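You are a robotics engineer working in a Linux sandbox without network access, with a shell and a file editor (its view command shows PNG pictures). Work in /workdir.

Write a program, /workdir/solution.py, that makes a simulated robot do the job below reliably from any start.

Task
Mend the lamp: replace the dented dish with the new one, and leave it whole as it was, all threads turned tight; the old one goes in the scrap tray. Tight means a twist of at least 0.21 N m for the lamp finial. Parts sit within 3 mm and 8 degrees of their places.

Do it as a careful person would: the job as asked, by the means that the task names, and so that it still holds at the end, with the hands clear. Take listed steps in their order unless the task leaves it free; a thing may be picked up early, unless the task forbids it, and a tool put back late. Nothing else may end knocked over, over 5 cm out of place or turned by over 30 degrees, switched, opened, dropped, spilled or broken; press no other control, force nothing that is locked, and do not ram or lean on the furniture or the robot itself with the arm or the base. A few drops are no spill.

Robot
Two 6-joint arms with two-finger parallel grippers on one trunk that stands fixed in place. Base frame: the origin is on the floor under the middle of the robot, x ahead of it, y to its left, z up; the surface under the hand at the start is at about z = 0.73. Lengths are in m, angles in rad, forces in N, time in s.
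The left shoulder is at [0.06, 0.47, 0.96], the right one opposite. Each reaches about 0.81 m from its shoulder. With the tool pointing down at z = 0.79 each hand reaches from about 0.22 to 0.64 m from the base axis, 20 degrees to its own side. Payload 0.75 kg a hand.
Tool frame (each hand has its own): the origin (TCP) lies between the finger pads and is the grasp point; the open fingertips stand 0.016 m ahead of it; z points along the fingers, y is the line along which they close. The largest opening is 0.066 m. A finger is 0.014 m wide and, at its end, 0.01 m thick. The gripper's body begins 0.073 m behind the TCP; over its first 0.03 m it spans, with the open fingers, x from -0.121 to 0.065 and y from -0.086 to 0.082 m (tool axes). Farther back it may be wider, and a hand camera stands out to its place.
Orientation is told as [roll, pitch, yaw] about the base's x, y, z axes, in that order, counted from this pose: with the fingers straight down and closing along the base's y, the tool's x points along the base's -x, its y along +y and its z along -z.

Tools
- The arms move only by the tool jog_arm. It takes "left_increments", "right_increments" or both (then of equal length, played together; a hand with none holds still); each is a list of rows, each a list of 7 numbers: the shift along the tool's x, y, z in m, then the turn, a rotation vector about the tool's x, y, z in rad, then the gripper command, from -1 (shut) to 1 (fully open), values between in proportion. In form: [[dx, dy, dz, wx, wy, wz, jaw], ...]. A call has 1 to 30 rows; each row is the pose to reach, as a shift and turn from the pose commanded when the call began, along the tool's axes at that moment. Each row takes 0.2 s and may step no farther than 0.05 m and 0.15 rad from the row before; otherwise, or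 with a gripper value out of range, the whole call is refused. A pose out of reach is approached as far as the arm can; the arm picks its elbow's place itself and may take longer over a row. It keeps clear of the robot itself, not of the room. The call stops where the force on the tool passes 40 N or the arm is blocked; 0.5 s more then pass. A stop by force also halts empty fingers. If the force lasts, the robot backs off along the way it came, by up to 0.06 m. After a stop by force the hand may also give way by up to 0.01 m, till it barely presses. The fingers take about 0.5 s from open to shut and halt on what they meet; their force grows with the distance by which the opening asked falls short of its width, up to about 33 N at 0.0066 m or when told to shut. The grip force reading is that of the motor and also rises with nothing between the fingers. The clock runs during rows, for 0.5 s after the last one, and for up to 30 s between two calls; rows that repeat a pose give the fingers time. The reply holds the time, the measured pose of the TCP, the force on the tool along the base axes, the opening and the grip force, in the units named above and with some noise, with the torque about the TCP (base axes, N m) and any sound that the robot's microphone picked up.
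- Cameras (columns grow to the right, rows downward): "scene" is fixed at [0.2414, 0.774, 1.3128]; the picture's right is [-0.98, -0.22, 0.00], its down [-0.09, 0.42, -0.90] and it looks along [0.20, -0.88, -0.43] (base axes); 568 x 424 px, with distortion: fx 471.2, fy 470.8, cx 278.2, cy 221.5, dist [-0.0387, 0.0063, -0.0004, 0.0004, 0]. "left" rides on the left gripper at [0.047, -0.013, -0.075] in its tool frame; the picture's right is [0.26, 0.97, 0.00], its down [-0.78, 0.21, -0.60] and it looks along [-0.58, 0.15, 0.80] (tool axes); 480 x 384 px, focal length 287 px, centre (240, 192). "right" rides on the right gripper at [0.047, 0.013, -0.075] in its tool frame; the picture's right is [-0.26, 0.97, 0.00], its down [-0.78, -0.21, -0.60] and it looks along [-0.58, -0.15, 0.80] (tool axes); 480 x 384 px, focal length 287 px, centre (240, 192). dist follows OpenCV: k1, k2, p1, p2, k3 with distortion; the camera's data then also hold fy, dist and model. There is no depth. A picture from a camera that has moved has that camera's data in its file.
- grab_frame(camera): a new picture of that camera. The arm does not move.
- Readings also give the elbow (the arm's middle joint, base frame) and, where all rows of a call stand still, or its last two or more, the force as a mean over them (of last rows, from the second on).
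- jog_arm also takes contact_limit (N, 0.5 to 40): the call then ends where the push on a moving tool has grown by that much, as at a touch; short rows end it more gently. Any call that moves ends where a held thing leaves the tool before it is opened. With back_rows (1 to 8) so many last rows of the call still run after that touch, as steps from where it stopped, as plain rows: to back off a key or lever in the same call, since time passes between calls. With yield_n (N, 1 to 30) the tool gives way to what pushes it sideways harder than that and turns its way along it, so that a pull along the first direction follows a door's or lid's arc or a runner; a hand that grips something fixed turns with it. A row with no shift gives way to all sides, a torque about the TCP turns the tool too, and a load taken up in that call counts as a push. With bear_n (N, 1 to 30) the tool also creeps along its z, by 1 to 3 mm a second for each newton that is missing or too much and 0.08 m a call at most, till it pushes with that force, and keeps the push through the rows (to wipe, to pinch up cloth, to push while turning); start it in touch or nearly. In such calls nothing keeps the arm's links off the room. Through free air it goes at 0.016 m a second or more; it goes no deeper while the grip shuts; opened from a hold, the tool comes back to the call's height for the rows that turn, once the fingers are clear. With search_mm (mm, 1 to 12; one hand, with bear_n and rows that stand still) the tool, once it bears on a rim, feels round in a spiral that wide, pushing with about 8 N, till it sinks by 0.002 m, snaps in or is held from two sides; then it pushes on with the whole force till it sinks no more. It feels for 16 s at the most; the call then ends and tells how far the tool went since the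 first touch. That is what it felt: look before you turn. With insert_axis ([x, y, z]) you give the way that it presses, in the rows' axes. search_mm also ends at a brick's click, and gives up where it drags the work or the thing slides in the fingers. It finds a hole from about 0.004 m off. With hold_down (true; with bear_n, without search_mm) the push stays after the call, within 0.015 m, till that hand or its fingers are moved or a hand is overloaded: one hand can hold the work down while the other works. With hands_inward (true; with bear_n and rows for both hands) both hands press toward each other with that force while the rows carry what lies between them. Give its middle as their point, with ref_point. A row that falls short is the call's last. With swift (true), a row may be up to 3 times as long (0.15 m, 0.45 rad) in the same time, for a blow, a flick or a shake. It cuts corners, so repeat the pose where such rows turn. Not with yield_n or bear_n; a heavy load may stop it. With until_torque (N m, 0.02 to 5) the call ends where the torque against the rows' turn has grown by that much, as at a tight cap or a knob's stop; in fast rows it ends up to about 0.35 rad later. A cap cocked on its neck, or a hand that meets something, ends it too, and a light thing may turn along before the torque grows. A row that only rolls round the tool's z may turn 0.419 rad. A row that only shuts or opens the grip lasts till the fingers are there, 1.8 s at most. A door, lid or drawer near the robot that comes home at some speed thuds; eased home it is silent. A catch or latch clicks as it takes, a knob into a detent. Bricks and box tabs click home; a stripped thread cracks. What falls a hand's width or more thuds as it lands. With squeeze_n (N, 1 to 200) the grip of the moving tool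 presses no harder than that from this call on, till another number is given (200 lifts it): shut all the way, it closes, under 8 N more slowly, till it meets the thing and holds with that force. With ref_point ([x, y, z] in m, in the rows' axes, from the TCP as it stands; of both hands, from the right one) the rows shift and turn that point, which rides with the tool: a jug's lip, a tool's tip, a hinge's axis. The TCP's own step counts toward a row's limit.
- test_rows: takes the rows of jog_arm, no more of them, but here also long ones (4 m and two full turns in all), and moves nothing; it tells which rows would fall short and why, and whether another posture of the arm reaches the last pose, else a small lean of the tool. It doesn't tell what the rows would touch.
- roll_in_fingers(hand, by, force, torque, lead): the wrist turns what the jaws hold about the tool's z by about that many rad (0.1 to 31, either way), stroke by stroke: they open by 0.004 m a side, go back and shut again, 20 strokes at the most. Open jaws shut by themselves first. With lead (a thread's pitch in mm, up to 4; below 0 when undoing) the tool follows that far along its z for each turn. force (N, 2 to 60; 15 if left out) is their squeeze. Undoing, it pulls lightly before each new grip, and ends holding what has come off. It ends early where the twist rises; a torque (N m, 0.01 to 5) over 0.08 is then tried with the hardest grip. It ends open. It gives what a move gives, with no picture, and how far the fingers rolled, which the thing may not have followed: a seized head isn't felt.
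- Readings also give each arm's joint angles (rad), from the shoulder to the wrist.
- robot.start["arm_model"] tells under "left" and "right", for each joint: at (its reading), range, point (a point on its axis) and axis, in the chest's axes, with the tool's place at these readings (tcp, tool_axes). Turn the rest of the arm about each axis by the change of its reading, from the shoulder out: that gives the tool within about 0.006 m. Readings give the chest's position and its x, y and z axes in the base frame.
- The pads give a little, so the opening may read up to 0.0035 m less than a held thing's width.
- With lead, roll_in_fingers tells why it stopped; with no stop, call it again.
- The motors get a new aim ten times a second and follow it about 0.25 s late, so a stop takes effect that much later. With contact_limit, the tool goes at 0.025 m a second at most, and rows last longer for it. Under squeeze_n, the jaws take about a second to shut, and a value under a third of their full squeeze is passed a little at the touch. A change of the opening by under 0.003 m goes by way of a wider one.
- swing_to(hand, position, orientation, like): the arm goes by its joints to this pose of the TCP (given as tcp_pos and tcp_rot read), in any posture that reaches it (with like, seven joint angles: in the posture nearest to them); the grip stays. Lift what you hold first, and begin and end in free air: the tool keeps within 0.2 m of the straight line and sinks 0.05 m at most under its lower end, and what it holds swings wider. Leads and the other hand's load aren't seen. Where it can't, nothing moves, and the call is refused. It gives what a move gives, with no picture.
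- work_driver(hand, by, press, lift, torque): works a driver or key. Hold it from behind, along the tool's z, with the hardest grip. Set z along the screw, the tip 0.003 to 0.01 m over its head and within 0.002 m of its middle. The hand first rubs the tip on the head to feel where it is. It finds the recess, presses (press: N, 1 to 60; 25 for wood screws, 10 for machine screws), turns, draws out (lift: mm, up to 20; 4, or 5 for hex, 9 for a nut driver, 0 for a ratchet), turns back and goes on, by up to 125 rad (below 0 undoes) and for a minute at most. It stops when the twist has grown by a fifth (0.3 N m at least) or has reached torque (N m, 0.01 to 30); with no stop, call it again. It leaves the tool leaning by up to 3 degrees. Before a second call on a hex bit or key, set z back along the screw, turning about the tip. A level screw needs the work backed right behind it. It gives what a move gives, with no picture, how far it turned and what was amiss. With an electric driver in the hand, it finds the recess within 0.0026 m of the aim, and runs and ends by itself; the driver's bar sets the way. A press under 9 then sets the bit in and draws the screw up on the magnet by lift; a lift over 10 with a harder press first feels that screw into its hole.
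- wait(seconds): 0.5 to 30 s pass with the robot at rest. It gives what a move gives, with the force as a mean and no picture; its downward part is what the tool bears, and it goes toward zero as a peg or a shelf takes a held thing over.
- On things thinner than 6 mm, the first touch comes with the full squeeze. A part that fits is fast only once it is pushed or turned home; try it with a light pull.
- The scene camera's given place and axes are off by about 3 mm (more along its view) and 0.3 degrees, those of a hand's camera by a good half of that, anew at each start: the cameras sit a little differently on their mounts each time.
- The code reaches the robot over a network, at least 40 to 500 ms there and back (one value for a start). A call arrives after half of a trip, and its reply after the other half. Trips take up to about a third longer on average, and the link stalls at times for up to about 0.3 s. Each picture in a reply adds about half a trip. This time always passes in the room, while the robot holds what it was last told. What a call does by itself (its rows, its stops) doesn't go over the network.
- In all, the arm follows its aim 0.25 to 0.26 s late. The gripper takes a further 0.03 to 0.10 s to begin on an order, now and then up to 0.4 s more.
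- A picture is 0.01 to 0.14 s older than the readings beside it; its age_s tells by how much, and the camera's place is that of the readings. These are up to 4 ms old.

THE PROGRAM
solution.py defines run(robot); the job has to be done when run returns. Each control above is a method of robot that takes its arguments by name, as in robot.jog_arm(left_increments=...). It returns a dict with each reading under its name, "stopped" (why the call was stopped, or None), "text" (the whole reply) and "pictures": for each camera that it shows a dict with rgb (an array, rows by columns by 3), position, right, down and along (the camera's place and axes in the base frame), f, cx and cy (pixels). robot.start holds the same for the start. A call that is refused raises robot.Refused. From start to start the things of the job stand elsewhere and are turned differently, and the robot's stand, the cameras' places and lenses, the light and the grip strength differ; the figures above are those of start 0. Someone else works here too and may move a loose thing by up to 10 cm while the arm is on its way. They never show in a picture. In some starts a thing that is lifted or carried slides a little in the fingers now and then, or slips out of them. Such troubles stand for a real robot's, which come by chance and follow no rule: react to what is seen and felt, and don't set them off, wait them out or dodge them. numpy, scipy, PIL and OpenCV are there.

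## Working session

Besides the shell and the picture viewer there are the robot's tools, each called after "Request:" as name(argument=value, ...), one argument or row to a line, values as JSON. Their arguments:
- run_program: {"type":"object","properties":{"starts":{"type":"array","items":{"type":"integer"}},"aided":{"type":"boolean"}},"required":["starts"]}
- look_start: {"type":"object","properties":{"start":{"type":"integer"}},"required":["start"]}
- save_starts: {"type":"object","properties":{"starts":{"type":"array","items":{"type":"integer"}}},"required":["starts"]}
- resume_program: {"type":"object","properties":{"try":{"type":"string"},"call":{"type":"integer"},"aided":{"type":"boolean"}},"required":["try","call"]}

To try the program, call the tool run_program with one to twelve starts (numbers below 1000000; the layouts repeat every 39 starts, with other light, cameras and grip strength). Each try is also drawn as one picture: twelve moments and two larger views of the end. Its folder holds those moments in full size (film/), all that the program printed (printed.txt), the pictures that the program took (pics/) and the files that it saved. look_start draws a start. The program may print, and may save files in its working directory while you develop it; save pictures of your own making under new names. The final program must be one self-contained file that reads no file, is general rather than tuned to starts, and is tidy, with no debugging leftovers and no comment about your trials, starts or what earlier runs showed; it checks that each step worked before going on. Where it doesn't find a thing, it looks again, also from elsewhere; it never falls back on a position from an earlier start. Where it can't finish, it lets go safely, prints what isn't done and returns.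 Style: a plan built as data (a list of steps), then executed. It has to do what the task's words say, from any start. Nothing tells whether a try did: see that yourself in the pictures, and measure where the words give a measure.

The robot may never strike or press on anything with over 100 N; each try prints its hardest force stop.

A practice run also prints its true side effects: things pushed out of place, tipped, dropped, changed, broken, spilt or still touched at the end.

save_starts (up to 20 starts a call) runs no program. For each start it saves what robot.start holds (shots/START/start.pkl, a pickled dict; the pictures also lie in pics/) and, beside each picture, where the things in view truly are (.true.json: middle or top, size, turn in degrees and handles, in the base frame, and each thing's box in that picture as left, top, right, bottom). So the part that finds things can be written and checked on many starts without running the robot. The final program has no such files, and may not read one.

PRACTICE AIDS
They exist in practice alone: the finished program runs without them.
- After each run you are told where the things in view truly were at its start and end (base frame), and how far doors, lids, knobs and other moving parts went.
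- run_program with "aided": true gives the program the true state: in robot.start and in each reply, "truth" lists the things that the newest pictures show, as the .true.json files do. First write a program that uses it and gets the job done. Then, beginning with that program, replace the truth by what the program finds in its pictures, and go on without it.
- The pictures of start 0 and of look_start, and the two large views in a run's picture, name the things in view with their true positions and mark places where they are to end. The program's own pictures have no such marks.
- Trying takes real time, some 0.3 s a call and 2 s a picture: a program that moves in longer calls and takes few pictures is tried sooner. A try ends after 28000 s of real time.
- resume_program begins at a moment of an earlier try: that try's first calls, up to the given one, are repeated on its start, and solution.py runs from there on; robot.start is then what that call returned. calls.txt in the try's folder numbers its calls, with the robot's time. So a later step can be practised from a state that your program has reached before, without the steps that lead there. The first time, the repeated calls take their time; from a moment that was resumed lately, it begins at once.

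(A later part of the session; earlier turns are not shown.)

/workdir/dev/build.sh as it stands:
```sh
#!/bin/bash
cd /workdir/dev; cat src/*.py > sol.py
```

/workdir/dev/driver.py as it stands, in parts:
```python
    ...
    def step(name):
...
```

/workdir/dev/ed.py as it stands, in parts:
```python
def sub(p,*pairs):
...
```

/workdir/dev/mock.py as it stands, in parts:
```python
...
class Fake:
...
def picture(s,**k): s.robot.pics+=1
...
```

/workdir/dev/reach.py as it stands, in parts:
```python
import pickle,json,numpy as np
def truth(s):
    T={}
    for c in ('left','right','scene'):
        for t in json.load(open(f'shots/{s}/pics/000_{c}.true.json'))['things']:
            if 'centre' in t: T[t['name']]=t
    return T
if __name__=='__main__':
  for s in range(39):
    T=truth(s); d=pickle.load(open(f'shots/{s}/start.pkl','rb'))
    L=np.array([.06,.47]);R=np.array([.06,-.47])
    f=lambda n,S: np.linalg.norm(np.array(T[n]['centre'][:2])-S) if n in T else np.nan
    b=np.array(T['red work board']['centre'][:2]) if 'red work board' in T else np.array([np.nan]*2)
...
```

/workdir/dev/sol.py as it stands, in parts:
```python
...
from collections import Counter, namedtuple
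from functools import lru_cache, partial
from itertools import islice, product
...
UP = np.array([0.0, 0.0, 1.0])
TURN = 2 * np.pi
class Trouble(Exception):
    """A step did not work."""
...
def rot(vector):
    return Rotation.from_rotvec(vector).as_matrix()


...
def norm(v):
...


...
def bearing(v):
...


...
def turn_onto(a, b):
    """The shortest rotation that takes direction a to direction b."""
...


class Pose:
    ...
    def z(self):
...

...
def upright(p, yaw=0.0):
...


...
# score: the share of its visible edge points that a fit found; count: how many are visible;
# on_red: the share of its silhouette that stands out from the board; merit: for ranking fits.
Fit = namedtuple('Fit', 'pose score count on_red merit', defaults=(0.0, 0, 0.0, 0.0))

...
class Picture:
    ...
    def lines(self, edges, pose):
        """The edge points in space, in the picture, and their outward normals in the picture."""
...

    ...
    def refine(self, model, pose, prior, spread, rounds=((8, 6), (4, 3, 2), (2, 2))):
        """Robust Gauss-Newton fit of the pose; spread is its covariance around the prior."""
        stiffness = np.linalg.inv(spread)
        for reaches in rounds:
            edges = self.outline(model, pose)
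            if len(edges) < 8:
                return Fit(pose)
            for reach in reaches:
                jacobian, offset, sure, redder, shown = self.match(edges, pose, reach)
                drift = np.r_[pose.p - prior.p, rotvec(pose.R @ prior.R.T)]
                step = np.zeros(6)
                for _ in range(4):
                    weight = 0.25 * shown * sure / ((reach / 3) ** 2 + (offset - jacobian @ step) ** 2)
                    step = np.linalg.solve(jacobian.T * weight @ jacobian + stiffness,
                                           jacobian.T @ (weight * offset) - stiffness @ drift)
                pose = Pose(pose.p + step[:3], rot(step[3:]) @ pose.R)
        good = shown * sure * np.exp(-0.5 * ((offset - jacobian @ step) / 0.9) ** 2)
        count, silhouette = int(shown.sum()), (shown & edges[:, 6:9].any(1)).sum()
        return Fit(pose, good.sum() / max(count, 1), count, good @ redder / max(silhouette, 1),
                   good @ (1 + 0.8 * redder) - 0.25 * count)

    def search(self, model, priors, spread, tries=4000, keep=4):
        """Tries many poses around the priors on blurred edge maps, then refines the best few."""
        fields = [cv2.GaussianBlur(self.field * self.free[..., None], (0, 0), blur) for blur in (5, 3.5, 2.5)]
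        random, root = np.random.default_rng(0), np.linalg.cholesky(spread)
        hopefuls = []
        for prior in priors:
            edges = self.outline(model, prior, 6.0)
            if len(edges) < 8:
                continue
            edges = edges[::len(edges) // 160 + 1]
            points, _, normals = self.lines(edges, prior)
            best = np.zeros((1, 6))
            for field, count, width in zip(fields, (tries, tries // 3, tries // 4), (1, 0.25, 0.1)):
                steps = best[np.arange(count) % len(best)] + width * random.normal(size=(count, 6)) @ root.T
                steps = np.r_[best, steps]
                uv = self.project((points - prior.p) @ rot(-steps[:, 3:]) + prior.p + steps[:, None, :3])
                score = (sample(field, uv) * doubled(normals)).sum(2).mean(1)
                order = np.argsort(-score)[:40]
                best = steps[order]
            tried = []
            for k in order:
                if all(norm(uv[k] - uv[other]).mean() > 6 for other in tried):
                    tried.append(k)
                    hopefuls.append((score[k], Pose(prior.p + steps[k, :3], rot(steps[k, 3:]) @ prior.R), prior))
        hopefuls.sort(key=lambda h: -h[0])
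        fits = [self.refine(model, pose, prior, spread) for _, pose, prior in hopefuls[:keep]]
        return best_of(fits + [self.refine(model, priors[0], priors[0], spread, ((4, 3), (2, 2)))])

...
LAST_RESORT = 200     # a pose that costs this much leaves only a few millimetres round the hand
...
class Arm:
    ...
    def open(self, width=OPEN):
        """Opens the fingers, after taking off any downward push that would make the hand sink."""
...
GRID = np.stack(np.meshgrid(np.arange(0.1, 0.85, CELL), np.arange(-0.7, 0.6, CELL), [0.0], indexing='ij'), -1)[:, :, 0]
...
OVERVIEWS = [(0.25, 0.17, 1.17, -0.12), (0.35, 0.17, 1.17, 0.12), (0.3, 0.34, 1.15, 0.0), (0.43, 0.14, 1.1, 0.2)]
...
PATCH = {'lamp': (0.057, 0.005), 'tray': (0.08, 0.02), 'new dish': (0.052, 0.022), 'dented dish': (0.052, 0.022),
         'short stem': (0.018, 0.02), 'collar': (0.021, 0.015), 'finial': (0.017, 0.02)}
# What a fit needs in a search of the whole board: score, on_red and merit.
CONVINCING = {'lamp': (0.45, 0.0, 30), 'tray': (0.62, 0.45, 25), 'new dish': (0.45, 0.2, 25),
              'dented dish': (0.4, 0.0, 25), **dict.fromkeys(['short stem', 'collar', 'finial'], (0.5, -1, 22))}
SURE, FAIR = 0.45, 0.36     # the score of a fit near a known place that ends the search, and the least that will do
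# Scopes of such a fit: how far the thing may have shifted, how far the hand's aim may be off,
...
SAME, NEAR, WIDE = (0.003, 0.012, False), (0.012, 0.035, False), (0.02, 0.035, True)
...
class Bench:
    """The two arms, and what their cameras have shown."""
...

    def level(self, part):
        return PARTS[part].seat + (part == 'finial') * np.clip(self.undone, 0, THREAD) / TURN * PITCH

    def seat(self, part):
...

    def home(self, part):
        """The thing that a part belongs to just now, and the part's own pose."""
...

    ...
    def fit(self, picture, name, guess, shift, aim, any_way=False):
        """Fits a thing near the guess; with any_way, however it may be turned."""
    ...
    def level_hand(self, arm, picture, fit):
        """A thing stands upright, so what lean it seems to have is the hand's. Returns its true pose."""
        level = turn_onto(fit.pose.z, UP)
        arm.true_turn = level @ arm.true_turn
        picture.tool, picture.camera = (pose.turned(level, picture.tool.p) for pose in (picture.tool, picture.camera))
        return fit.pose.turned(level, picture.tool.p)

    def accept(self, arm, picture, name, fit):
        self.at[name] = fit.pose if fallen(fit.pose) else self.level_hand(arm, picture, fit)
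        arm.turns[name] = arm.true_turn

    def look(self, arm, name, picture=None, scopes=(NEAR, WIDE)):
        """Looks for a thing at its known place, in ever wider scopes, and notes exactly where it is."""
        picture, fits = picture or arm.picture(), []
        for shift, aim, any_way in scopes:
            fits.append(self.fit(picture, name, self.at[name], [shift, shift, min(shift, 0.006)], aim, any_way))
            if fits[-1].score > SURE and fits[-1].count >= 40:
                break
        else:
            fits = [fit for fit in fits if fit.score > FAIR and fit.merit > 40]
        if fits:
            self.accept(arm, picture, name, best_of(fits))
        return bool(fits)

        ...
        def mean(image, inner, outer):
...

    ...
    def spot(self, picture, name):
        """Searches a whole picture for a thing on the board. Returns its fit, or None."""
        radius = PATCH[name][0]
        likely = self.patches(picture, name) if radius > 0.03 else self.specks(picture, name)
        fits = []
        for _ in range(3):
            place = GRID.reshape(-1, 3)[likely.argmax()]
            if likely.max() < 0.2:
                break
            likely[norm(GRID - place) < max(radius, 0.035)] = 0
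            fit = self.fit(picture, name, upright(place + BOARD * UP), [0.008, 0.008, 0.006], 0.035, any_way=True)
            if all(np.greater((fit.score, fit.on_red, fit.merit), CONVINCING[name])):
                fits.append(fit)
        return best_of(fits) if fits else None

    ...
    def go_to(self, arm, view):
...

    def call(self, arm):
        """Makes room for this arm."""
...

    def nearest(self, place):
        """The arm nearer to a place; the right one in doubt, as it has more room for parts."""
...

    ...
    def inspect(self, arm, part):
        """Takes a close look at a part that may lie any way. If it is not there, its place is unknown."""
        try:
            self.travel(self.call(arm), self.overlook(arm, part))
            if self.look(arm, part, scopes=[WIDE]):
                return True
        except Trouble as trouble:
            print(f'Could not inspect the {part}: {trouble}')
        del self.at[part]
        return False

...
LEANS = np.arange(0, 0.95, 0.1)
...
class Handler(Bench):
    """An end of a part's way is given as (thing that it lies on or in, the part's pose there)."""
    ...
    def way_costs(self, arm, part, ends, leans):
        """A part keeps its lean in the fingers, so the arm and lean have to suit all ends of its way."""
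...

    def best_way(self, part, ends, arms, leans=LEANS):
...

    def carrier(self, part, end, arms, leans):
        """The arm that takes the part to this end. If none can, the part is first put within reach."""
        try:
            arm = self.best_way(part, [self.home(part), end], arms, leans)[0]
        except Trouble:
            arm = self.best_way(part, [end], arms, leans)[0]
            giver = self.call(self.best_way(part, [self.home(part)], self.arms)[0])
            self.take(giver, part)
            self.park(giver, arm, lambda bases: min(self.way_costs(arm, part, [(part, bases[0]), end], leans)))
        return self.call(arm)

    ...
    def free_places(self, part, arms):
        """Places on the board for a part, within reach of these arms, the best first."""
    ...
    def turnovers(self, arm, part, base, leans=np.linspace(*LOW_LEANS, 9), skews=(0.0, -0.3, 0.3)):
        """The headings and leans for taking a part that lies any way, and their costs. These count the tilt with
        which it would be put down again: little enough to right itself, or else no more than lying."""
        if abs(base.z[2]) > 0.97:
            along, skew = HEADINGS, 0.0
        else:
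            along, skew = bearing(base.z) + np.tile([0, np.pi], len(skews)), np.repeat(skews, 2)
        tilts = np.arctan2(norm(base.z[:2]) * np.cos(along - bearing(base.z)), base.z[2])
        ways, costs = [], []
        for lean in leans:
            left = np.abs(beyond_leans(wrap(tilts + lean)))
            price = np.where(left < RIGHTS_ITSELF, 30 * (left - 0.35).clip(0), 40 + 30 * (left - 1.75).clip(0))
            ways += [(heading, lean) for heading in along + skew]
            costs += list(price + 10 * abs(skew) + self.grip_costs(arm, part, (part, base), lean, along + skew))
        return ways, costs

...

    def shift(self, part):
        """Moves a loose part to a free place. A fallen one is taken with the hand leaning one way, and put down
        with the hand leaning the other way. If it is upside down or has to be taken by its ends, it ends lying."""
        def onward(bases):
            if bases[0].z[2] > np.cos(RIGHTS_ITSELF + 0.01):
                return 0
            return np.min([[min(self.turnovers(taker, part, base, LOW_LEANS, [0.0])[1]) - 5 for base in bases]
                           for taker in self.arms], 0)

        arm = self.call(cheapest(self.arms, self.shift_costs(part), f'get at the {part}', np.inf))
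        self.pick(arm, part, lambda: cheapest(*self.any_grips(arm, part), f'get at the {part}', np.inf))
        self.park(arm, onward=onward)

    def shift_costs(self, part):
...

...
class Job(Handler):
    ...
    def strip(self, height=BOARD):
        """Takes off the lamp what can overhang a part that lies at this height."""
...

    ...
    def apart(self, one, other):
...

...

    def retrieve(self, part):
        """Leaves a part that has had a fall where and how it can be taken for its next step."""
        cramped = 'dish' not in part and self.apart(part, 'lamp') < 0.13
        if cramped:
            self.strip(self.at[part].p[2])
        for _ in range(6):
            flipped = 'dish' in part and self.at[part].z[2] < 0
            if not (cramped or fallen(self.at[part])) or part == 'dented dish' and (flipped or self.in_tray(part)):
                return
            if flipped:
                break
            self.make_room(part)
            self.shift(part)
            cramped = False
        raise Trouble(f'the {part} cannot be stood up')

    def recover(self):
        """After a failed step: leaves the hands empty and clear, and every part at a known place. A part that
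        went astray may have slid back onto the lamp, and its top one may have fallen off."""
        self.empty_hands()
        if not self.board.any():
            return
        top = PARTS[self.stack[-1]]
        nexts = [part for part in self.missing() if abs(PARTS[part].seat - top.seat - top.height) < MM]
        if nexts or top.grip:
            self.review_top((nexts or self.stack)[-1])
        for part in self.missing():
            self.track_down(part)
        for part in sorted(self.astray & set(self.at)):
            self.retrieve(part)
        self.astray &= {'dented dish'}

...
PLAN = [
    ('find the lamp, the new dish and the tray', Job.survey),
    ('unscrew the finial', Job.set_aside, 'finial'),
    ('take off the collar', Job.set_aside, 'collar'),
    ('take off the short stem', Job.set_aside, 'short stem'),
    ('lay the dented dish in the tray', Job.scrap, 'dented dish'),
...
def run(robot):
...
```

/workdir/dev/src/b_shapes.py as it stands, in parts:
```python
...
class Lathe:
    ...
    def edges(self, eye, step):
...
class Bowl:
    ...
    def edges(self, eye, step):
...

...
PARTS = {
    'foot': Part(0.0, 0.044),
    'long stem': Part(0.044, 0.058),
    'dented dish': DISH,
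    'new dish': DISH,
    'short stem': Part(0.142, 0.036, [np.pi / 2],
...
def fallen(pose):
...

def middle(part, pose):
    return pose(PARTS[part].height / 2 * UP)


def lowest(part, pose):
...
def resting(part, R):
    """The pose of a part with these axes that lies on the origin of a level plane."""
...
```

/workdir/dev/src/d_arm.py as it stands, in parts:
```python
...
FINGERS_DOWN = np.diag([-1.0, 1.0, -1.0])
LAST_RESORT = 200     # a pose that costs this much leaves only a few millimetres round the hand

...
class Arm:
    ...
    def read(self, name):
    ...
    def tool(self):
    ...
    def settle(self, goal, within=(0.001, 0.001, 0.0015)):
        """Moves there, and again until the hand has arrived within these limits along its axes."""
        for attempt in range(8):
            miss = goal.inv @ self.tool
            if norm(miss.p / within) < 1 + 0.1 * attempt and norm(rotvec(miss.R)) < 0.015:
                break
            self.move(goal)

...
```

```bash
cd /workdir; cut -c1-150 runs/036_start134/printed.txt; awk '$1>=280 && $1<=470' runs/036_start134/dev.txt | grep -v " fit " | cut -c1-200; ls runs/036_start134/state
```

```text
295 Could not unscrew the finial: the finial slipped out of the fingers
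298 Could not unscrew the finial: the finial slipped out of the fingers
380 Could not lay the dented dish in the tray: the dented dish slipped out of the fingers
419 Could not put on the new dish: there is no way to carry the new dish
823 The lamp is mended.
283   691  seen l lamp [484.2  98.3 745.8] err [0.2 5.3 0.3] E [ 0.1 -1.9 -0. ]
294   718 INJECTED slip 
295   718 STOP the held thing left the tool (injected)
295   718 PRINT Could not unscrew the finial: the finial slipped out of the fingers
297   724 >> park left 
298   730 STOP stopped in row 15 (left hand): the held thing left the tool; the commanded pose is now the measured one
298   730 PRINT Could not unscrew the finial: the finial slipped out of the fingers
303   738 >> review_top finial 
304   741 >> check_top left finial 
305   741  seen l lamp [484.3  95.8 743.9] err [-0.7  4.8 -1.6] E [-0.2 -2.2 -0. ]
305   741 ===== unscrew the finial
307   748  seen l lamp [484.4  96.1 744.2] err [-0.6  5.1 -1.3] E [-0.3 -2.2 -0. ]
309   752  seen l lamp [484.8  96.8 744.3] err [-0.2  5.8 -1.2] E [-0.2 -2.4 -0. ]
312   759  seen l lamp [485.4  96.9 745.9] err [0.4 5.9 0.4] E [ 0.1 -2.  -0. ]
323   785 >> park left 
326   795 >> set_down left 
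332   808  seen l finial [314.6 178.5 747.3] err [1.6 5.5 2.3] E [ 0.2 -1.9 -0. ]
332   808 ===== take off the collar
332   808 >> pick left collar 
334   817  seen l lamp [484.6  96.5 744. ] err [-0.4  5.5 -1.5] E [-0.4 -2.5 -0. ]
336   820  seen l lamp [484.7  97.  744.6] err [-0.3  6.  -0.9] E [-0.3 -2.4 -0. ]
343   835 >> park left 
345   843 >> set_down left 
351   854  seen l collar [321.2 298.4 744.9] err [ 0.2  7.4 -0.1] E [-0.4 -1.8 -0. ]
351   854 ===== take off the short stem
351   854 >> pick left short stem 
353   862  seen l lamp [483.9  96.4 745. ] err [-1.1  5.4 -0.5] E [-0.3 -2.3 -0. ]
355   867  seen l lamp [484.7  97.4 745.1] err [-0.3  6.4 -0.4] E [-0.2 -2.3 -0. ]
360   878 >> park left 
364   896 >> set_down left 
369   906  seen l short stem [591.7 289.  745.8] err [-1.3  4.   0.8] E [ 0.6 -1.9 -0. ]
369   906 ===== lay the dented dish in the tray
371   913  seen l tray [454.1 309.3 746.2] err [-0.9  2.3  1.2] E [ 0.4 -2.4 -0. ]
373   915  seen l tray [447.6 310.8 745.8] err [-7.4  3.8  0.8] E [ 1.1 -0.8 -0.1]
373   915 >> pick left dented dish 
375   922  seen l lamp [484.1  96.6 744.9] err [-0.9  5.6 -0.6] E [-0.2 -2.3 -0. ]
378   927  seen l lamp [484.5  97.9 744.9] err [-0.5  6.9 -0.6] E [-0.2 -2.3 -0. ]
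380   935 STOP stopped in row 17 (left hand): the held thing left the tool; the commanded pose is now the measured one
380   935 PRINT Could not lay the dented dish in the tray: the dented dish slipped out of the fingers
385   944 >> review_top dented dish 
386   947 >> check_top left dented dish 
387   947  seen l lamp [483.8  97.  744.9] err [-1.2  6.  -0.6] E [-0.3 -2.3 -0. ]
387   947 ===== lay the dented dish in the tray
389   955  seen l tray [446.3 311.3 745.2] err [-8.7  4.3  0.2] E [ 1.1 -0.4 -0.1]
389   955 >> pick left dented dish 
391   962  seen l lamp [484.3  96.4 744.7] err [-0.7  5.4 -0.8] E [-0.4 -2.4 -0. ]
394   968  seen l lamp [484.7  98.  745. ] err [-0.3  7.  -0.5] E [-0.4 -2.2 -0. ]
403   992 >> set_down left 
410  1006  seen l dented dish [450.6 307.9 748.9] err [-1.4  4.9 -0.1] E [ 0.5 -1.7 -0. ]
412  1011  seen l tray [446.3 310.4 745.8] err [-8.7  3.4  0.8] E [ 0.8 -0.5 -0.1]
413  1011  seen l dented dish [450.  305.8 750. ] err [-2.   2.8  1. ] E [ 0.8 -2.1 -0. ]
413  1011 ===== put on the new dish
413  1011 >> set_aside new dish
415  1017  seen l lamp [482.1  98.9 742.7] err [-2.9  7.9 -2.8] E [ 0.1 -1.1 -0. ]
417  1021  seen l lamp [483.8  99.1 743.3] err [-1.2  8.1 -2.2] E [ 0.1 -1.2 -0. ]
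417  1021 >> pick left new dish 
419  1028  seen l new dish [553.9 -73.9 740.4] err [ 3.9 12.1 -4.6] E [-0.9 -1.5  0. ]
419  1028 PRINT Could not put on the new dish: there is no way to carry the new dish
424  1037 ===== put on the new dish
424  1037 >> set_aside new dish
425  1046 >> pick right new dish 
427  1054  seen r new dish [546.6 -77.  743. ] err [-3.4  9.  -2. ] E [5.9 5.  0.1]
430  1059  seen r new dish [547.8 -76.8 743.3] err [-2.2  9.2 -1.7] E [5.7 5.  0.1]
436  1070 >> park right left 
438  1079 >> set_down right 
445  1092  seen r new dish [351.3  -7.6 742.6] err [-4.7  8.4 -2.4] E [ 3.9  5.5 -0. ]
448  1106  seen l lamp [486.2  95.4 740.4] err [ 1.2  4.4 -5.1] E [-0.2 -2.2 -0. ]
450  1109  seen l lamp [484.7  96.9 743.3] err [-0.3  5.9 -2.2] E [-0.1 -2.1 -0. ]
450  1109 >> pick left new dish 
452  1116  seen l new dish [357.7  -7.5 744. ] err [ 1.7  8.5 -1. ] E [-1.  -1.7  0. ]
455  1121  seen l new dish [358.   -7.4 744.2] err [ 2.   8.6 -0.8] E [-0.9 -1.7  0. ]
459  1129 >> onto_rod left 
461  1136  off_tip new dish [ 1.9  0.3 33.3] true [ 3.   1.  31.5]
000.pkl
010.pkl
295.pkl
298.pkl
305.pkl
332.pkl
351.pkl
369.pkl
380.pkl
387.pkl
413.pkl
419.pkl
424.pkl
473.pkl
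493.pkl
513.pkl
776.pkl
821.pkl
```

```bash
cd /workdir/dev; cat > /tmp/e1.py <<'E'
from ed import sub
sub('c_vision.py',
("""# on_red: the share of its silhouette that stands out from the board; merit: for ranking fits.
Fit = namedtuple('Fit', 'pose score count on_red merit', defaults=(0.0, 0, 0.0, 0.0))""",
"""# on_red: the share of its silhouette that stands out from the board; all_round: the share of its
# silhouette that was found, as a mean over six sides; merit: for ranking fits.
Fit = namedtuple('Fit', 'pose score count on_red all_round merit', defaults=(0.0, 0, 0.0, 0.0, 0.0))"""),
(("        count, silhouette = int(shown.sum())","    def search("),
"""        count, silhouette = int(shown.sum()), shown & edges[:, 6:9].any(1)
        sides = np.round(bearing(self.lines(edges, pose)[2]) * 6 / TURN).astype(int) % 6
        all_round = np.mean(np.bincount(sides, good * silhouette, 6) / np.bincount(sides, silhouette, 6).clip(2))
        return Fit(pose, good.sum() / max(count, 1), count, good @ redder / max(silhouette.sum(), 1), all_round,
                   good @ (1 + 0.8 * redder) - 0.25 * count)

"""))
sub('d_arm.py',
("LAST_RESORT = 200     #","TOUCH = 9             # a force, N, that the joints' friction does not account for\nLAST_RESORT = 200     #"),
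('''        """Moves there, and again until the hand has arrived within these limits along its axes."""
        for attempt in range(8):
''','''        """Moves there, and again until the hand has arrived within these limits along its axes.
        If it meets something below, it stays just above that."""
        for attempt in range(8):
            if self.read('wrist_force')[2] > TOUCH:
                goal += max(self.tool.p[2] + 0.002 - goal.p[2], 0) * UP
'''))
sub('e_job.py',
(("# What a fit needs in a search","SURE, FAIR ="),
"""# What a fit needs in a search of the whole board: score, on_red, all_round and merit.
CONVINCING = {'lamp': (0.45, 0.0, 0.0, 30), 'tray': (0.62, 0.45, 0.0, 25), 'new dish': (0.45, 0.2, 0.0, 25),
              'dented dish': (0.4, 0.0, 0.0, 25),
              **dict.fromkeys(['short stem', 'collar', 'finial'], (0.5, -1, 0.42, 22))}
"""),
("(fit.score, fit.on_red, fit.merit), CONVINCING[name]","(fit.score, fit.on_red, fit.all_round, fit.merit), CONVINCING[name]"),
('''        """A thing stands upright, so what lean it seems to have is the hand's. Returns its true pose."""
        level = turn_onto(fit.pose.z, UP)''','''        """A thing stands level, so what lean it seems to have is the hand's. Returns its true pose."""
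        level = turn_onto(fit.pose.z, UP * np.sign(fit.pose.z[2]))'''),
("self.at[name] = fit.pose if fallen(fit.pose) else self.level_hand(arm, picture, fit)",
 "self.at[name] = self.level_hand(arm, picture, fit) if on_end(fit.pose) else fit.pose"),
("def look(self, arm, name, picture=None, scopes=(NEAR, WIDE)):","def look(self, arm, name, picture=None, scopes=(NEAR, WIDE), all_round=0.0):"),
("""fit.merit > 40]
        if fits:""","""fit.merit > 40]
        fits = [fit for fit in fits if fit.all_round >= all_round]
        if fits:"""),
("if self.look(arm, part, scopes=[WIDE]):","if self.look(arm, part, scopes=[WIDE], all_round=CONVINCING[part][2]):"))
sub('b_shapes.py',
("""def middle(part, pose):""","""def on_end(pose):
    return abs(pose.z[2]) >= 0.97


def middle(part, pose):"""))
sub('f_handle.py',
("        if abs(base.z[2]) > 0.97:\n","        if on_end(base):\n"),
("""    def shift(self, part):""","""    def retake_cost(self, part, place):
        \"\"\"What it costs to take a part that stands at a place, once the lamp is built up to its seat.\"\"\"
        stack = self.stack
        self.stack = [name for name in PARTS if PARTS[name].seat < PARTS[part].seat and name != 'dented dish']
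        costs = [self.way_costs(arm, part, [(part, upright(place))], LEANS[::3]) for arm in self.arms]
        self.stack = stack
        return np.min(costs)

    def shift(self, part):"""),
("""RIGHTS_ITSELF + 0.01):
                return 0
""","""RIGHTS_ITSELF + 0.01):
                return self.retake_cost(part, np.r_[middle(part, bases[0])[:2], lowest(part, bases[0])])
"""),
("""            giver = self.call(self.best_way(part, [self.home(part)], self.arms)[0])
""","""            giver = self.call(self.best_way(part, [self.home(part)], self.arms)[0])
"""))
E
cat ed.py; PYTHONPATH=. python /tmp/e1.py; bash build.sh; grep -n "fallen(" sol.py
```

```text
def sub(p,*pairs):
    p='/workdir/dev/src/'+p;s=open(p).read()
    for a,b in pairs:
        if isinstance(a,tuple):
            i=s.index(a[0]);j=s.index(a[1],i) if a[1] else len(s);s=s[:i]+b+s[j:]
        else:
            assert s.count(a)==1,(p,a,s.count(a));s=s.replace(a,b)
    open(p,'w').write(s)
271:def fallen(pose):
850:        if fallen(guess):
851:            return self.fit_fallen(picture, name, [guess], shift, aim)
858:        lies = best_of(self.fit_fallen(picture, part, fallen_poses(part, place, tilt), shift, aim) for tilt in tilts)
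859:        return lies if fallen(lies.pose) and lies.merit > 1.05 * stands.merit else stands
861:    def fit_fallen(self, picture, part, guesses, shift, aim):
1091:    return kind.fallen_grip if fallen(base) and not ('dish' in part and base.z[2] > 0) else kind.grip
1098:    hand += base((level + 0.005 * slant * (not fallen(base))) * UP)
1099:    if fallen(base):
1189:        return arm.read('width') > EMPTY if fallen(base) else arm.holds(PARTS[part].grip)
1222:            if fallen(self.home(part)[1]) and part != 'dented dish':
1798:            if not (cramped or fallen(self.at[part])) or part == 'dented dish' and (flipped or self.in_tray(part)):
```

```bash
cd /workdir/dev; cat > /tmp/e2.py <<'E'
from ed import sub
sub('e_job.py',
("""        self.at[name] = self.level_hand(arm, picture, fit) if on_end(fit.pose) else fit.pose
""","""        level = on_end(fit.pose) if name == 'collar' else not fallen(fit.pose)
        self.at[name] = self.level_hand(arm, picture, fit) if level else fit.pose
"""))
sub('f_handle.py',
("def retake_cost(self, part, place):","def retake_cost(self, part, base, leans=LEANS):"),
("What it costs to take a part that stands at a place, once","What it costs to take a part that stands up where it is, once"),
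("        stack = self.stack\n","        stack, standing = self.stack, upright(np.r_[middle(part, base)[:2], lowest(part, base)])\n"),
("[(part, upright(place))], LEANS[::3]) for arm","[(part, standing)], leans) for arm"),
("self.retake_cost(part, np.r_[middle(part, bases[0])[:2], lowest(part, bases[0])])","self.retake_cost(part, bases[0], LEANS[::3])"))
sub('g_steps.py',
(("    def retrieve(","        for _ in range(6):"),
'''    def retrieve(self, part):
        """Leaves a loose part where and how it can be taken for its next step."""
        under_dish = part in self.astray and 'dish' not in part and self.apart(part, 'lamp') < 0.13
        if under_dish:
            self.strip(self.at[part].p[2])
        cramped = under_dish or self.retake_cost(part, self.at[part]) >= LAST_RESORT
'''),
("for part in sorted(self.astray & set(self.at)):","for part in sorted(set(PARTS) & set(self.at), key=lambda part: (part not in self.astray, part)):"))
E
PYTHONPATH=. python /tmp/e2.py; bash build.sh; awk 'length>120' sol.py; cat mockrec.py; cat mock.py
```

```text
import sys; sys.path.insert(0,'/workdir/dev')
import mock
from mock import *
sd=Handler.set_down
def sd3(s,arm,base):
    part=arm.load;sd(s,arm,base);P=s.at[part];t=np.arccos(np.clip(P.z[2],-1,1))
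    if t>.01:
        tilt=0 if t<.6 else PARTS[part].tilts[0]
        s.at[part]=upright(np.r_[middle(part,P)[:2],.745],bearing(P.z))@resting(part,rot([0,tilt,0]))
Handler.set_down=sd3
def case(seed):
    rng=np.random.default_rng(seed);n=rng.choice([k for k in range(39) if k not in(32,37)])
    r=Fake(n);job=r.job=Job(r);job.T=truth(n);job.notes=[];survey(job)
    k=rng.integers(3);names=['finial','collar','short stem'];part=names[k];arm=job.turner()
    for p in names[:k]:
        job.stack.pop();job.at[p]=upright(next(job.free_places(p,[arm]))[1])
    job.stack.pop()
    while True:
        rad=rng.uniform(.075,.115) if rng.random()<.55 else rng.uniform(.115,.3);b=rng.uniform(0,TURN)
        place=job.at['lamp'].p+rad*np.array([np.cos(b),np.sin(b),0])
        if job.board.flat[norm((GRID-place)[...,:2]).argmin()] and all(norm((place-P.p)[:2])>PATCH[m][0]+.022 for m,P in job.at.items() if m!='lamp'): break
    tilt=rng.choice([0,PARTS[part].tilts[-1],PARTS[part].tilts[-1]]);yaw=rng.uniform(0,TURN)
    job.at[part]=upright(place,yaw)@resting(part,rot([0,tilt,0]));job.astray.add(part)
    desc='%d L%d %s r%.3f b%.0f tilt %.1f yaw %.0f at %.2f %.2f'%(seed,n,part,rad,np.degrees(b),tilt,np.degrees(yaw),*place[:2]);t=time.time()
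    try:
        assert job.inspect(job.nearest(place),part),'inspect'
        job.retrieve(part);print('ok  ',desc,'cpu %d'%(time.time()-t),*[x for x in job.notes if x[0] not in '[^'],flush=True)
    except (Trouble,AssertionError) as e: print('FAIL',desc,e,*job.notes,{k:v.p[:2] for k,v in job.at.items()},flush=True)
    return job
if __name__=='__main__':
    for s in eval(sys.argv[1]): case(s)
import sys,pickle,time,traceback; sys.path.insert(0,'/workdir/dev')
import numpy as np,sol
from sol import *
from reach import truth
np.set_printoptions(precision=2,suppress=True,linewidth=200)
class Fake:
    class Refused(Exception): pass
    def __init__(s,n):
        s.start=pickle.load(open(f'shots/{n}/start.pkl','rb'));s.r={k:v for k,v in s.start.items() if k.startswith(('left_','right_'))};s.r['stopped']=None;s.t=0;s.n=0;s.pics=0;s.mingap=1
    def jog_arm(s,**kw):
        side='left' if 'left_increments' in kw else 'right';rows=np.array(kw[side+'_increments']);assert 1<=len(rows)<=30
        prev=Pose()
        for w in rows:
            P=Pose(w[:3],rot(w[3:6]));d=prev.inv@P;prev=P
            assert norm(d.p)<=.05 and norm(rotvec(d.R))<=(.419 if not w[:5].any() else .15),(d.p,rotvec(d.R))
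        T=Pose(s.r[side+'_tcp_pos'],euler('xyz',s.r[side+'_tcp_rot'])@FINGERS_DOWN)@P
        arm=getattr(s.job,side);job=s.job
        if 'bear_n' in kw and arm.load:
            b=T(arm.load_pose.p);floor=job.seat(arm.load).p[2] if norm((b-job.at['lamp'].p)[:2])<.01 else .745
            if arm.load=='finial' and floor>.8: floor=.947
            if floor==.745: b[2]=lowest(arm.load,T@arm.load_pose)
            T=T+(-min(b[2]-floor,.0032*len(rows)+.008)*UP)
        s.r=dict(s.r);s.r[side+'_tcp_pos']=T.p;s.r[side+'_tcp_rot']=Rotation.from_matrix(T.R@FINGERS_DOWN).as_euler('xyz')
        if rows[-1,6]>-1: s.r[side+'_width']=(rows[-1,6]+1)/2*OPEN
        s.r[side+'_wrist_torque']=-T.z*(.4 if job.undone<=0 else 0)
        s.t+=.2*len(rows)+1;s.n+=1;return s.r
    def wait(s,seconds): return s.r
Arm.aim_for=lambda s,q:q
def picture(s,**k): s.robot.pics+=1
Arm.picture=picture
def look(s,arm,name,picture=None,scopes=None):
    if picture is None: arm.picture()
    return True
Bench.look=look
def grasp(s,arm,part,sq): arm.shut(sq);arm.robot.r[arm.side+'_width']=grip_of(part,s.home(part)[1],arm.tool).width;return True
Handler.grasp=grasp
Handler.check_hold=lambda s,arm:arm.picture() or 1
Handler.check_top=lambda s,a,p:p in s.stack or s.stack.append(p) or True
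Bench.board_view=lambda s,p:(s.board,0*s.board)
def survey(s):
    T=s.T
    s.at={'lamp':upright([*T['lamp foot']['centre'][:2],.745],np.radians(T['lamp foot']['yaw']-18)),'tray':upright([*T['scrap tray']['centre'][:2],.745]),'new dish':upright([*T['dish']['centre'][:2],.745],np.radians(T['dish']['yaw']-18))}
    s.board=np.uint8((np.abs(GRID[...,:2]-T['red work board']['centre'][:2])<[.175,.36]).all(-1))
    for a in s.arms: a.move(a.tool+max(1.1-a.tool.p[2],.005)*UP)
    for a in sorted(s.arms,key=lambda a:abs(a.tool.p[1])):
        if abs(a.tool.p[1])<.17: s.go_to(a,OVERVIEWS[0])
    for v in OVERVIEWS[:2]:
        for a in s.arms: s.go_to(a,v)
lift=Handler.lift
sd=Handler.set_down
def sd2(s,arm,base):
    place=base.p
    s.notes.append('[%.2f %.2f gap %d]'%(*place[:2],1000*min(norm((place-p.p)[:2])-PATCH[n][0]-PATCH[arm.load][0] for n,p in s.at.items())));sd(s,arm,base)
Handler.set_down=sd2
def lift2(s,arm,part):
    s.notes.append('%s:%s%.2f'%(part[:3],arm.side[0],np.arccos(min(1,-arm.tool.z[2]))));lift(s,arm,part)
Handler.lift=lift2
fo=Arm.follow
def fo2(s,path,*a,**k):
    if s.load and k.get('relax') and not a and len(path)<5:
        q=np.vstack([np.linspace(a,b,12) for a,b in zip([s.q,*path],path)]);z=s.links(q)[2][:,2]
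        if abs(z[0]-z[-1])>.05: s.robot.job.notes.append('^%d'%(1000*(z.max()-max(z[0],z[-1]))))
    return fo(s,path,*a,**k)
Arm.follow=fo2
def sr(s,arm): pass
Handler.sight_rod=sr
if __name__=='__main__':
  for n in map(int,sys.argv[1:]):
    r=Fake(n);job=r.job=Job(r);job.T=truth(n);job.notes=[];t=time.time()
    try:
        survey(job)
        for _,step,*a in PLAN[1:]: step(job,*a)
        print(n,'ok t=%d calls=%d pics=%d cpu=%d'%(r.t,r.n,r.pics,time.time()-t),*job.notes,flush=True)
    except Trouble as e: print(n,'FAIL',step.__name__,a,e,*job.notes,{k:v.p[:2] for k,v in job.at.items()},flush=True)
    except KeyError as e: print(n,'no truth',e)
```

```bash
cd /workdir; sed -i 's/def look(s,arm,name,picture=None,scopes=None):/def look(s,arm,name,picture=None,scopes=None,all_round=0):/' dev/mock.py; cat > dev/mockrec2.py <<'E'
import sys; sys.path.insert(0,'/workdir/dev')
import mockrec,mock,sol
from mock import *
S={}
def check_hold(s,arm):
    arm.picture()
    if S.get('when')==(arm.load,S['phase']):
        S['when']=None;S['lost']=arm.load;S['from']=arm.tool.p;arm.robot.r[arm.side+'_width']=0.0
        raise Trouble('slip '+arm.load)
    return 1
Handler.check_hold=check_hold
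def check_top(s,a,p):
    if p!=S.get('lost') and p not in s.stack and p not in s.at: s.stack.append(p)
    return True
Handler.check_top=check_top
def find(job,arm,part):
    rng=S['rng'];job.go_to(job.call(arm),OVERVIEWS[0])
    while True:
        rad=rng.uniform(.075,.115) if rng.random()<.55 else rng.uniform(.115,.3);b=rng.uniform(0,TURN)
        if 'dish' in part: rad+=.05
        place=job.at['lamp'].p+rad*np.array([np.cos(b),np.sin(b),0])
        if job.board.flat[norm((GRID-place)[...,:2]).argmin()] and all(norm((place-P.p)[:2])>PATCH[m][0]+PATCH[part][0]+.003 for m,P in job.at.items() if m!='lamp'): break
    tilt=rng.choice([0,PARTS[part].tilts[-1],PARTS[part].tilts[-1]])*(part!='new dish');yaw=rng.uniform(0,TURN)
    job.at[part]=upright(place,yaw)@resting(part,rot([0,tilt,0]));S['lost']=None
    S['desc']+=' %s r%.3f b%.0f tilt %.1f yaw %.0f at %.2f %.2f'%(part,rad,np.degrees(b),tilt,np.degrees(yaw),*place[:2])
    if not job.inspect(job.nearest(place),part): S['lost']=part;raise Trouble('inspect failed')
Bench.find=find
fit_on=Job.fit_on
def fit2(s,p): S['phase']=1;return fit_on(s,p)
Job.fit_on=fit2
sol.PLAN[:]=[(p[0],survey if p[1].__name__=='survey' else getattr(Job,p[1].__name__),*p[2:]) for p in sol.PLAN]
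init=Job.__init__
def init2(s,r): init(s,r);r.job=s;s.T=truth(S['n']);s.notes=[]
Job.__init__=init2
def case(seed):
    rng=S['rng']=np.random.default_rng(seed);n=S['n']=rng.choice([k for k in range(39) if k not in(32,37)])
    S['when']=[('finial',0),('collar',0),('short stem',0),('dented dish',0),('new dish',1),('short stem',1),('collar',1),('finial',1),('collar',1),('finial',1)][rng.integers(10)]
    S['phase']=0;S['lost']=None;S['desc']='%d L%d %s'%(seed,n,S['when'][1]);out=[];sol.print=lambda *a:out.append(a[0]);t=time.time();r=Fake(n)
    try: sol.run(r)
    except Exception: out.append(traceback.format_exc())
    print('ok  ' if out[-1].startswith('The lamp') else 'FAIL',S['desc'],'cpu %d t %d'%(time.time()-t,r.t),[o[10:] for o in out[1:-1]][:3],out[-1][:400] if 'Traceb' in out[-1] else '',flush=True)
    return r.job
if __name__=='__main__':
    for s in eval(sys.argv[1]): case(s)
E
(OMP_NUM_THREADS=1 timeout 570 python dev/mockrec2.py "range(0,40)" > /tmp/m1.txt 2>&1 &) ; OMP_NUM_THREADS=1 timeout 560 python dev/mockrec2.py "range(100,140)" > /tmp/m2.txt 2>&1; cat /tmp/m1.txt /tmp/m2.txt
```

```text
FAIL 0 L31 1 collar r0.077 b6 tilt 0.0 yaw 329 at 0.52 0.05 cpu 120 t 838 ['put on the collar: there is no way to get at the collar', 'put on the collar: there is no way to get at the collar', 'put on the collar: there is no way to get at the collar'] 
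FAIL 1 L17 1 short stem r0.142 b342 tilt 0.0 yaw 152 at 0.62 0.05 cpu 51 t 539 ['inspect the short stem: there is no way to look at the short stem'] Traceback (most recent call last):
  File "/workdir/dev/sol.py", line 1772, in track_down
    self.find(arm, part)
    ~~~~~~~~~^^^^^^^^^^^
  File "/workdir/dev/mockrec2.py", line 26, in find
    if not job.inspect(job.nearest(place),part): S['lost']=part;raise Trouble('inspect failed')
                                                                ^^^^^^^^^^^^^^^^^^^^^^^^^^^^^^^
sol.Trouble: ins
ok   2 L30 0 short stem r0.108 b33 tilt 1.6 yaw 262 at 0.47 0.10 cpu 121 t 601 [] 
ok   3 L30 0 finial r0.107 b210 tilt 0.0 yaw 156 at 0.28 -0.02 cpu 95 t 565 [] 
ok   100 L28 1 collar r0.168 b227 tilt 0.0 yaw 216 at 0.36 -0.19 cpu 71 t 998 [] 
FAIL 101 L11 1 finial r0.106 b213 tilt 1.7 yaw 332 at 0.35 -0.02 cpu 78 t 736 ['screw on the finial: there is no way to put the new dish down', 'screw on the finial: there is no way to put the new dish down', 'screw on the finial: there is no way to put the new dish down'] 
ok   102 L16 0 collar r0.267 b107 tilt 0.0 yaw 167 at 0.33 0.26 cpu 70 t 993 [] 
ok   103 L20 0 dented dish r0.132 b310 tilt 3.1 yaw 37 at 0.50 -0.22 cpu 94 t 585 [] 
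ok   104 L26 1 collar r0.155 b45 tilt 3.1 yaw 271 at 0.46 0.10 cpu 153 t 653 [] 
```

```bash
cd /workdir; cat > /tmp/d101.py <<'E'
import sys; sys.path.insert(0,'/workdir/dev')
import mockrec2,sol,pickle
from mockrec2 import *
sol.TRIES=2
ret=Job.retrieve
def ret2(s,part):
    print('retrieve',part,s.stack,{k:v.p[:2] for k,v in s.at.items()},'shift',s.shift_costs(part),'retake',s.retake_cost(part,s.at[part]),flush=True);ret(s,part)
Job.retrieve=ret2
sa=Job.set_aside
def sa2(s,part):
    if S['phase'] and part in s.stack: print('aside',part,{k:v.p[:2] for k,v in s.at.items()},'shift',[s.shift_costs(p) for p in s.astray if p in s.at],[[(round(c,1),p[:2]) for c,p in islice(s.free_places(part,[a]),3)] for a in s.arms],flush=True)
    sa(s,part)
Job.set_aside=sa2
case(int(sys.argv[1]))
E
OMP_NUM_THREADS=1 python /tmp/d101.py 101 > /tmp/a.txt 2>&1 & OMP_NUM_THREADS=1 python /tmp/d101.py 0; wait; cat /tmp/a.txt
```

```text
retrieve collar ['foot', 'long stem', 'new dish', 'short stem'] {'lamp': array([0.45, 0.04]), 'tray': array([0.47, 0.23]), 'finial': array([0.32, 0.22]), 'dented dish': array([0.47, 0.23]), 'collar': array([0.52, 0.05])} shift [np.float64(inf), np.float64(inf)] retake inf
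aside short stem {'lamp': array([0.45, 0.04]), 'tray': array([0.47, 0.23]), 'finial': array([0.32, 0.22]), 'dented dish': array([0.47, 0.23]), 'collar': array([0.52, 0.05])} shift [[np.float64(inf), np.float64(inf)]] [[(np.float64(1.9), array([0.33, 0.1 ])), (np.float64(2.1), array([0.35, 0.1 ])), (np.float64(2.2), array([0.32, 0.13]))], [(np.float64(0.4), array([ 0.49, -0.13])), (np.float64(0.4), array([ 0.47, -0.14])), (np.float64(0.4), array([ 0.51, -0.14]))]]
aside new dish {'lamp': array([0.45, 0.04]), 'tray': array([0.47, 0.23]), 'finial': array([0.32, 0.22]), 'dented dish': array([0.47, 0.23]), 'collar': array([0.52, 0.05]), 'short stem': array([0.32, 0.29])} shift [[np.float64(inf), np.float64(inf)]] [[(np.float64(3.9), array([ 0.35, -0.05])), (np.float64(4.0), array([ 0.38, -0.07])), (np.float64(4.0), array([ 0.35, -0.08]))], [(np.float64(0.4), array([ 0.52, -0.15])), (np.float64(0.4), array([ 0.4 , -0.16])), (np.float64(0.4), array([ 0.49, -0.16]))]]
FAIL 0 L31 1 collar r0.077 b6 tilt 0.0 yaw 329 at 0.52 0.05 cpu 86 t 683 ['put on the collar: there is no way to get at the collar'] 
retrieve finial ['foot', 'long stem', 'new dish', 'short stem', 'collar'] {'lamp': array([0.44, 0.04]), 'tray': array([0.47, 0.23]), 'dented dish': array([0.47, 0.23]), 'finial': array([ 0.33, -0.01])} shift [np.float64(47.01442057195982), np.float64(46.96141997356111)] retake 4.327592170009503
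aside collar {'lamp': array([0.44, 0.04]), 'tray': array([0.47, 0.23]), 'dented dish': array([0.47, 0.23]), 'finial': array([ 0.33, -0.01])} shift [[np.float64(47.01442057195982), np.float64(46.96141997356111)]] [[(np.float64(1.3), array([0.32, 0.17])), (np.float64(1.4), array([0.32, 0.2 ])), (np.float64(1.4), array([0.32, 0.22]))], [(np.float64(0.4), array([ 0.5 , -0.13])), (np.float64(0.4), array([ 0.5 , -0.15])), (np.float64(0.4), array([ 0.53, -0.16]))]]
aside short stem {'lamp': array([0.44, 0.04]), 'tray': array([0.47, 0.23]), 'dented dish': array([0.47, 0.23]), 'finial': array([ 0.33, -0.01]), 'collar': array([0.32, 0.2 ])} shift [[np.float64(46.590320609654896), np.float64(46.537320011256185)]] [[(np.float64(2.1), array([0.31, 0.29])), (np.float64(2.6), array([0.33, 0.27])), (np.float64(2.6), array([0.6 , 0.29]))], [(np.float64(0.4), array([ 0.5 , -0.12])), (np.float64(0.4), array([ 0.5 , -0.15])), (np.float64(0.4), array([ 0.53, -0.16]))]]
aside new dish {'lamp': array([0.44, 0.04]), 'tray': array([0.47, 0.23]), 'dented dish': array([0.47, 0.23]), 'finial': array([ 0.33, -0.01]), 'collar': array([0.32, 0.2 ]), 'short stem': array([0.31, 0.29])} shift [[np.float64(46.42523142442976), np.float64(46.372230826031064)]] [[(np.float64(4.4), array([ 0.35, -0.14])), (np.float64(4.4), array([ 0.38, -0.13])), (np.float64(4.9), array([ 0.4 , -0.11]))], [(np.float64(0.4), array([ 0.48, -0.16])), (np.float64(0.4), array([ 0.52, -0.15])), (np.float64(0.4), array([ 0.4 , -0.16]))]]
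FAIL 101 L11 1 finial r0.106 b213 tilt 1.7 yaw 332 at 0.35 -0.02 cpu 77 t 724 ['screw on the finial: there is no way to put the new dish down', 'withdraw: there is no way to put the new dish down'] 
```

```bash
cd /workdir/dev; cat > /tmp/e3.py <<'E'
from ed import sub
sub('a_geom.py',("from functools import","from copy import copy\nfrom functools import"))
sub('e_job.py',
("""    def level(self, part):""",'''    def built_up_to(self, part):
        """What is known, but with just those parts on the lamp that go under this one."""
        supposed = copy(self)
        supposed.stack = [name for name in PARTS if PARTS[name].seat < PARTS[part].seat and name != 'dented dish']
        return supposed

    def level(self, part):'''))
sub('f_handle.py',
(("    def retake_cost(","    def shift("),
'''    def retake_cost(self, part, base, leans=LEANS):
        """What it will cost to take a part for the lamp, if it is stood up where it is."""
        end = part, upright(np.r_[middle(part, base)[:2], lowest(part, base)])
        return np.min([self.built_up_to(part).way_costs(arm, part, [end], leans) for arm in self.arms])

'''))
sub('g_steps.py',
(("        under_dish = part in","        for _ in range(6):"),
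'''        overhung = part in self.astray and (min(self.built_up_to(part).shift_costs(part))
                                            > min(self.built_up_to('new dish').shift_costs(part)) + 3)
        if overhung:
            self.strip(self.at[part].p[2])
        cramped = overhung or self.retake_cost(part, self.at[part]) >= LAST_RESORT
'''))
E
PYTHONPATH=. python /tmp/e3.py; bash build.sh; awk 'length>120' sol.py; cd ..; python - <<'E'
s=open('/workdir/dev/mockrec2.py').read()
s=s.replace("if __name__=='__main__':","Job.find_in_dish=lambda s,p:False\nif __name__=='__main__':\n    sol.TRIES=3")
open('/workdir/dev/mockrec2.py','w').write(s)
E
(OMP_NUM_THREADS=1 nohup python dev/mockrec2.py "range(4,16)" > /tmp/m1.txt 2>&1 &) ; (OMP_NUM_THREADS=1 nohup python dev/mockrec2.py "[101,*range(105,116)]" > /tmp/m2.txt 2>&1 &); sleep 570; cat /tmp/m1.txt /tmp/m2.txt
```

```text
FAIL 4 L26 1 finial r0.114 b29 tilt 1.7 yaw 136 at 0.45 0.04 cpu 186 t 786 ['screw on the finial: there is no way to put the finial down', 'screw on the finial: there is no way to put the finial down'] 
ok   5 L24 1 collar r0.210 b103 tilt 3.1 yaw 138 at 0.26 0.26 cpu 231 t 692 [] 
ok   6 L16 1 short stem r0.090 b135 tilt 1.6 yaw 228 at 0.35 0.07 cpu 126 t 1107 [] 
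ok   101 L11 1 finial r0.106 b213 tilt 1.7 yaw 332 at 0.35 -0.02 cpu 157 t 1127 [] 
ok   105 L10 1 collar r0.083 b318 tilt 0.0 yaw 220 at 0.46 -0.14 cpu 162 t 604 [] 
ok   106 L20 1 finial r0.080 b167 tilt 0.0 yaw 50 at 0.34 -0.10 cpu 103 t 591 [] 
```

```bash
cd /workdir; cat /tmp/m1.txt /tmp/m2.txt; ps aux | grep mockrec | head; diff <(cat dev/src/*.py) dev/sol.py && echo built
```

```text
FAIL 4 L26 1 finial r0.114 b29 tilt 1.7 yaw 136 at 0.45 0.04 cpu 186 t 786 ['screw on the finial: there is no way to put the finial down', 'screw on the finial: there is no way to put the finial down'] 
ok   5 L24 1 collar r0.210 b103 tilt 3.1 yaw 138 at 0.26 0.26 cpu 231 t 692 [] 
ok   6 L16 1 short stem r0.090 b135 tilt 1.6 yaw 228 at 0.35 0.07 cpu 126 t 1107 [] 
ok   7 L35 1 collar r0.110 b2 tilt 3.1 yaw 287 at 0.58 -0.14 cpu 212 t 840 [] 
ok   8 L26 0 dented dish r0.135 b67 tilt 3.1 yaw 293 at 0.40 0.11 cpu 73 t 577 [] 
ok   9 L15 1 collar r0.099 b280 tilt 3.1 yaw 330 at 0.36 -0.15 cpu 129 t 630 [] 
ok   10 L28 1 finial r0.108 b54 tilt 1.7 yaw 49 at 0.54 0.02 cpu 135 t 1343 [] 
ok   101 L11 1 finial r0.106 b213 tilt 1.7 yaw 332 at 0.35 -0.02 cpu 157 t 1127 [] 
ok   105 L10 1 collar r0.083 b318 tilt 0.0 yaw 220 at 0.46 -0.14 cpu 162 t 604 [] 
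ok   106 L20 1 finial r0.080 b167 tilt 0.0 yaw 50 at 0.34 -0.10 cpu 103 t 591 [] 
ok   107 L3 1 collar r0.095 b265 tilt 3.1 yaw 28 at 0.35 -0.20 cpu 147 t 655 [] 
ok   108 L0 1 collar r0.078 b172 tilt 0.0 yaw 159 at 0.33 -0.11 cpu 165 t 577 [] 
ok   109 L20 1 short stem r0.254 b119 tilt 0.0 yaw 70 at 0.29 0.11 cpu 80 t 563 [] 
ok   110 L22 1 finial r0.104 b181 tilt 0.0 yaw 315 at 0.41 -0.11 cpu 96 t 1054 [] 
ok   111 L17 0 collar r0.095 b237 tilt 3.1 yaw 39 at 0.43 0.02 cpu 115 t 1050 [] 
agent     6509  0.0  0.0   4320  2652 ?        S    01:41   0:00 grep mockrec
built
```

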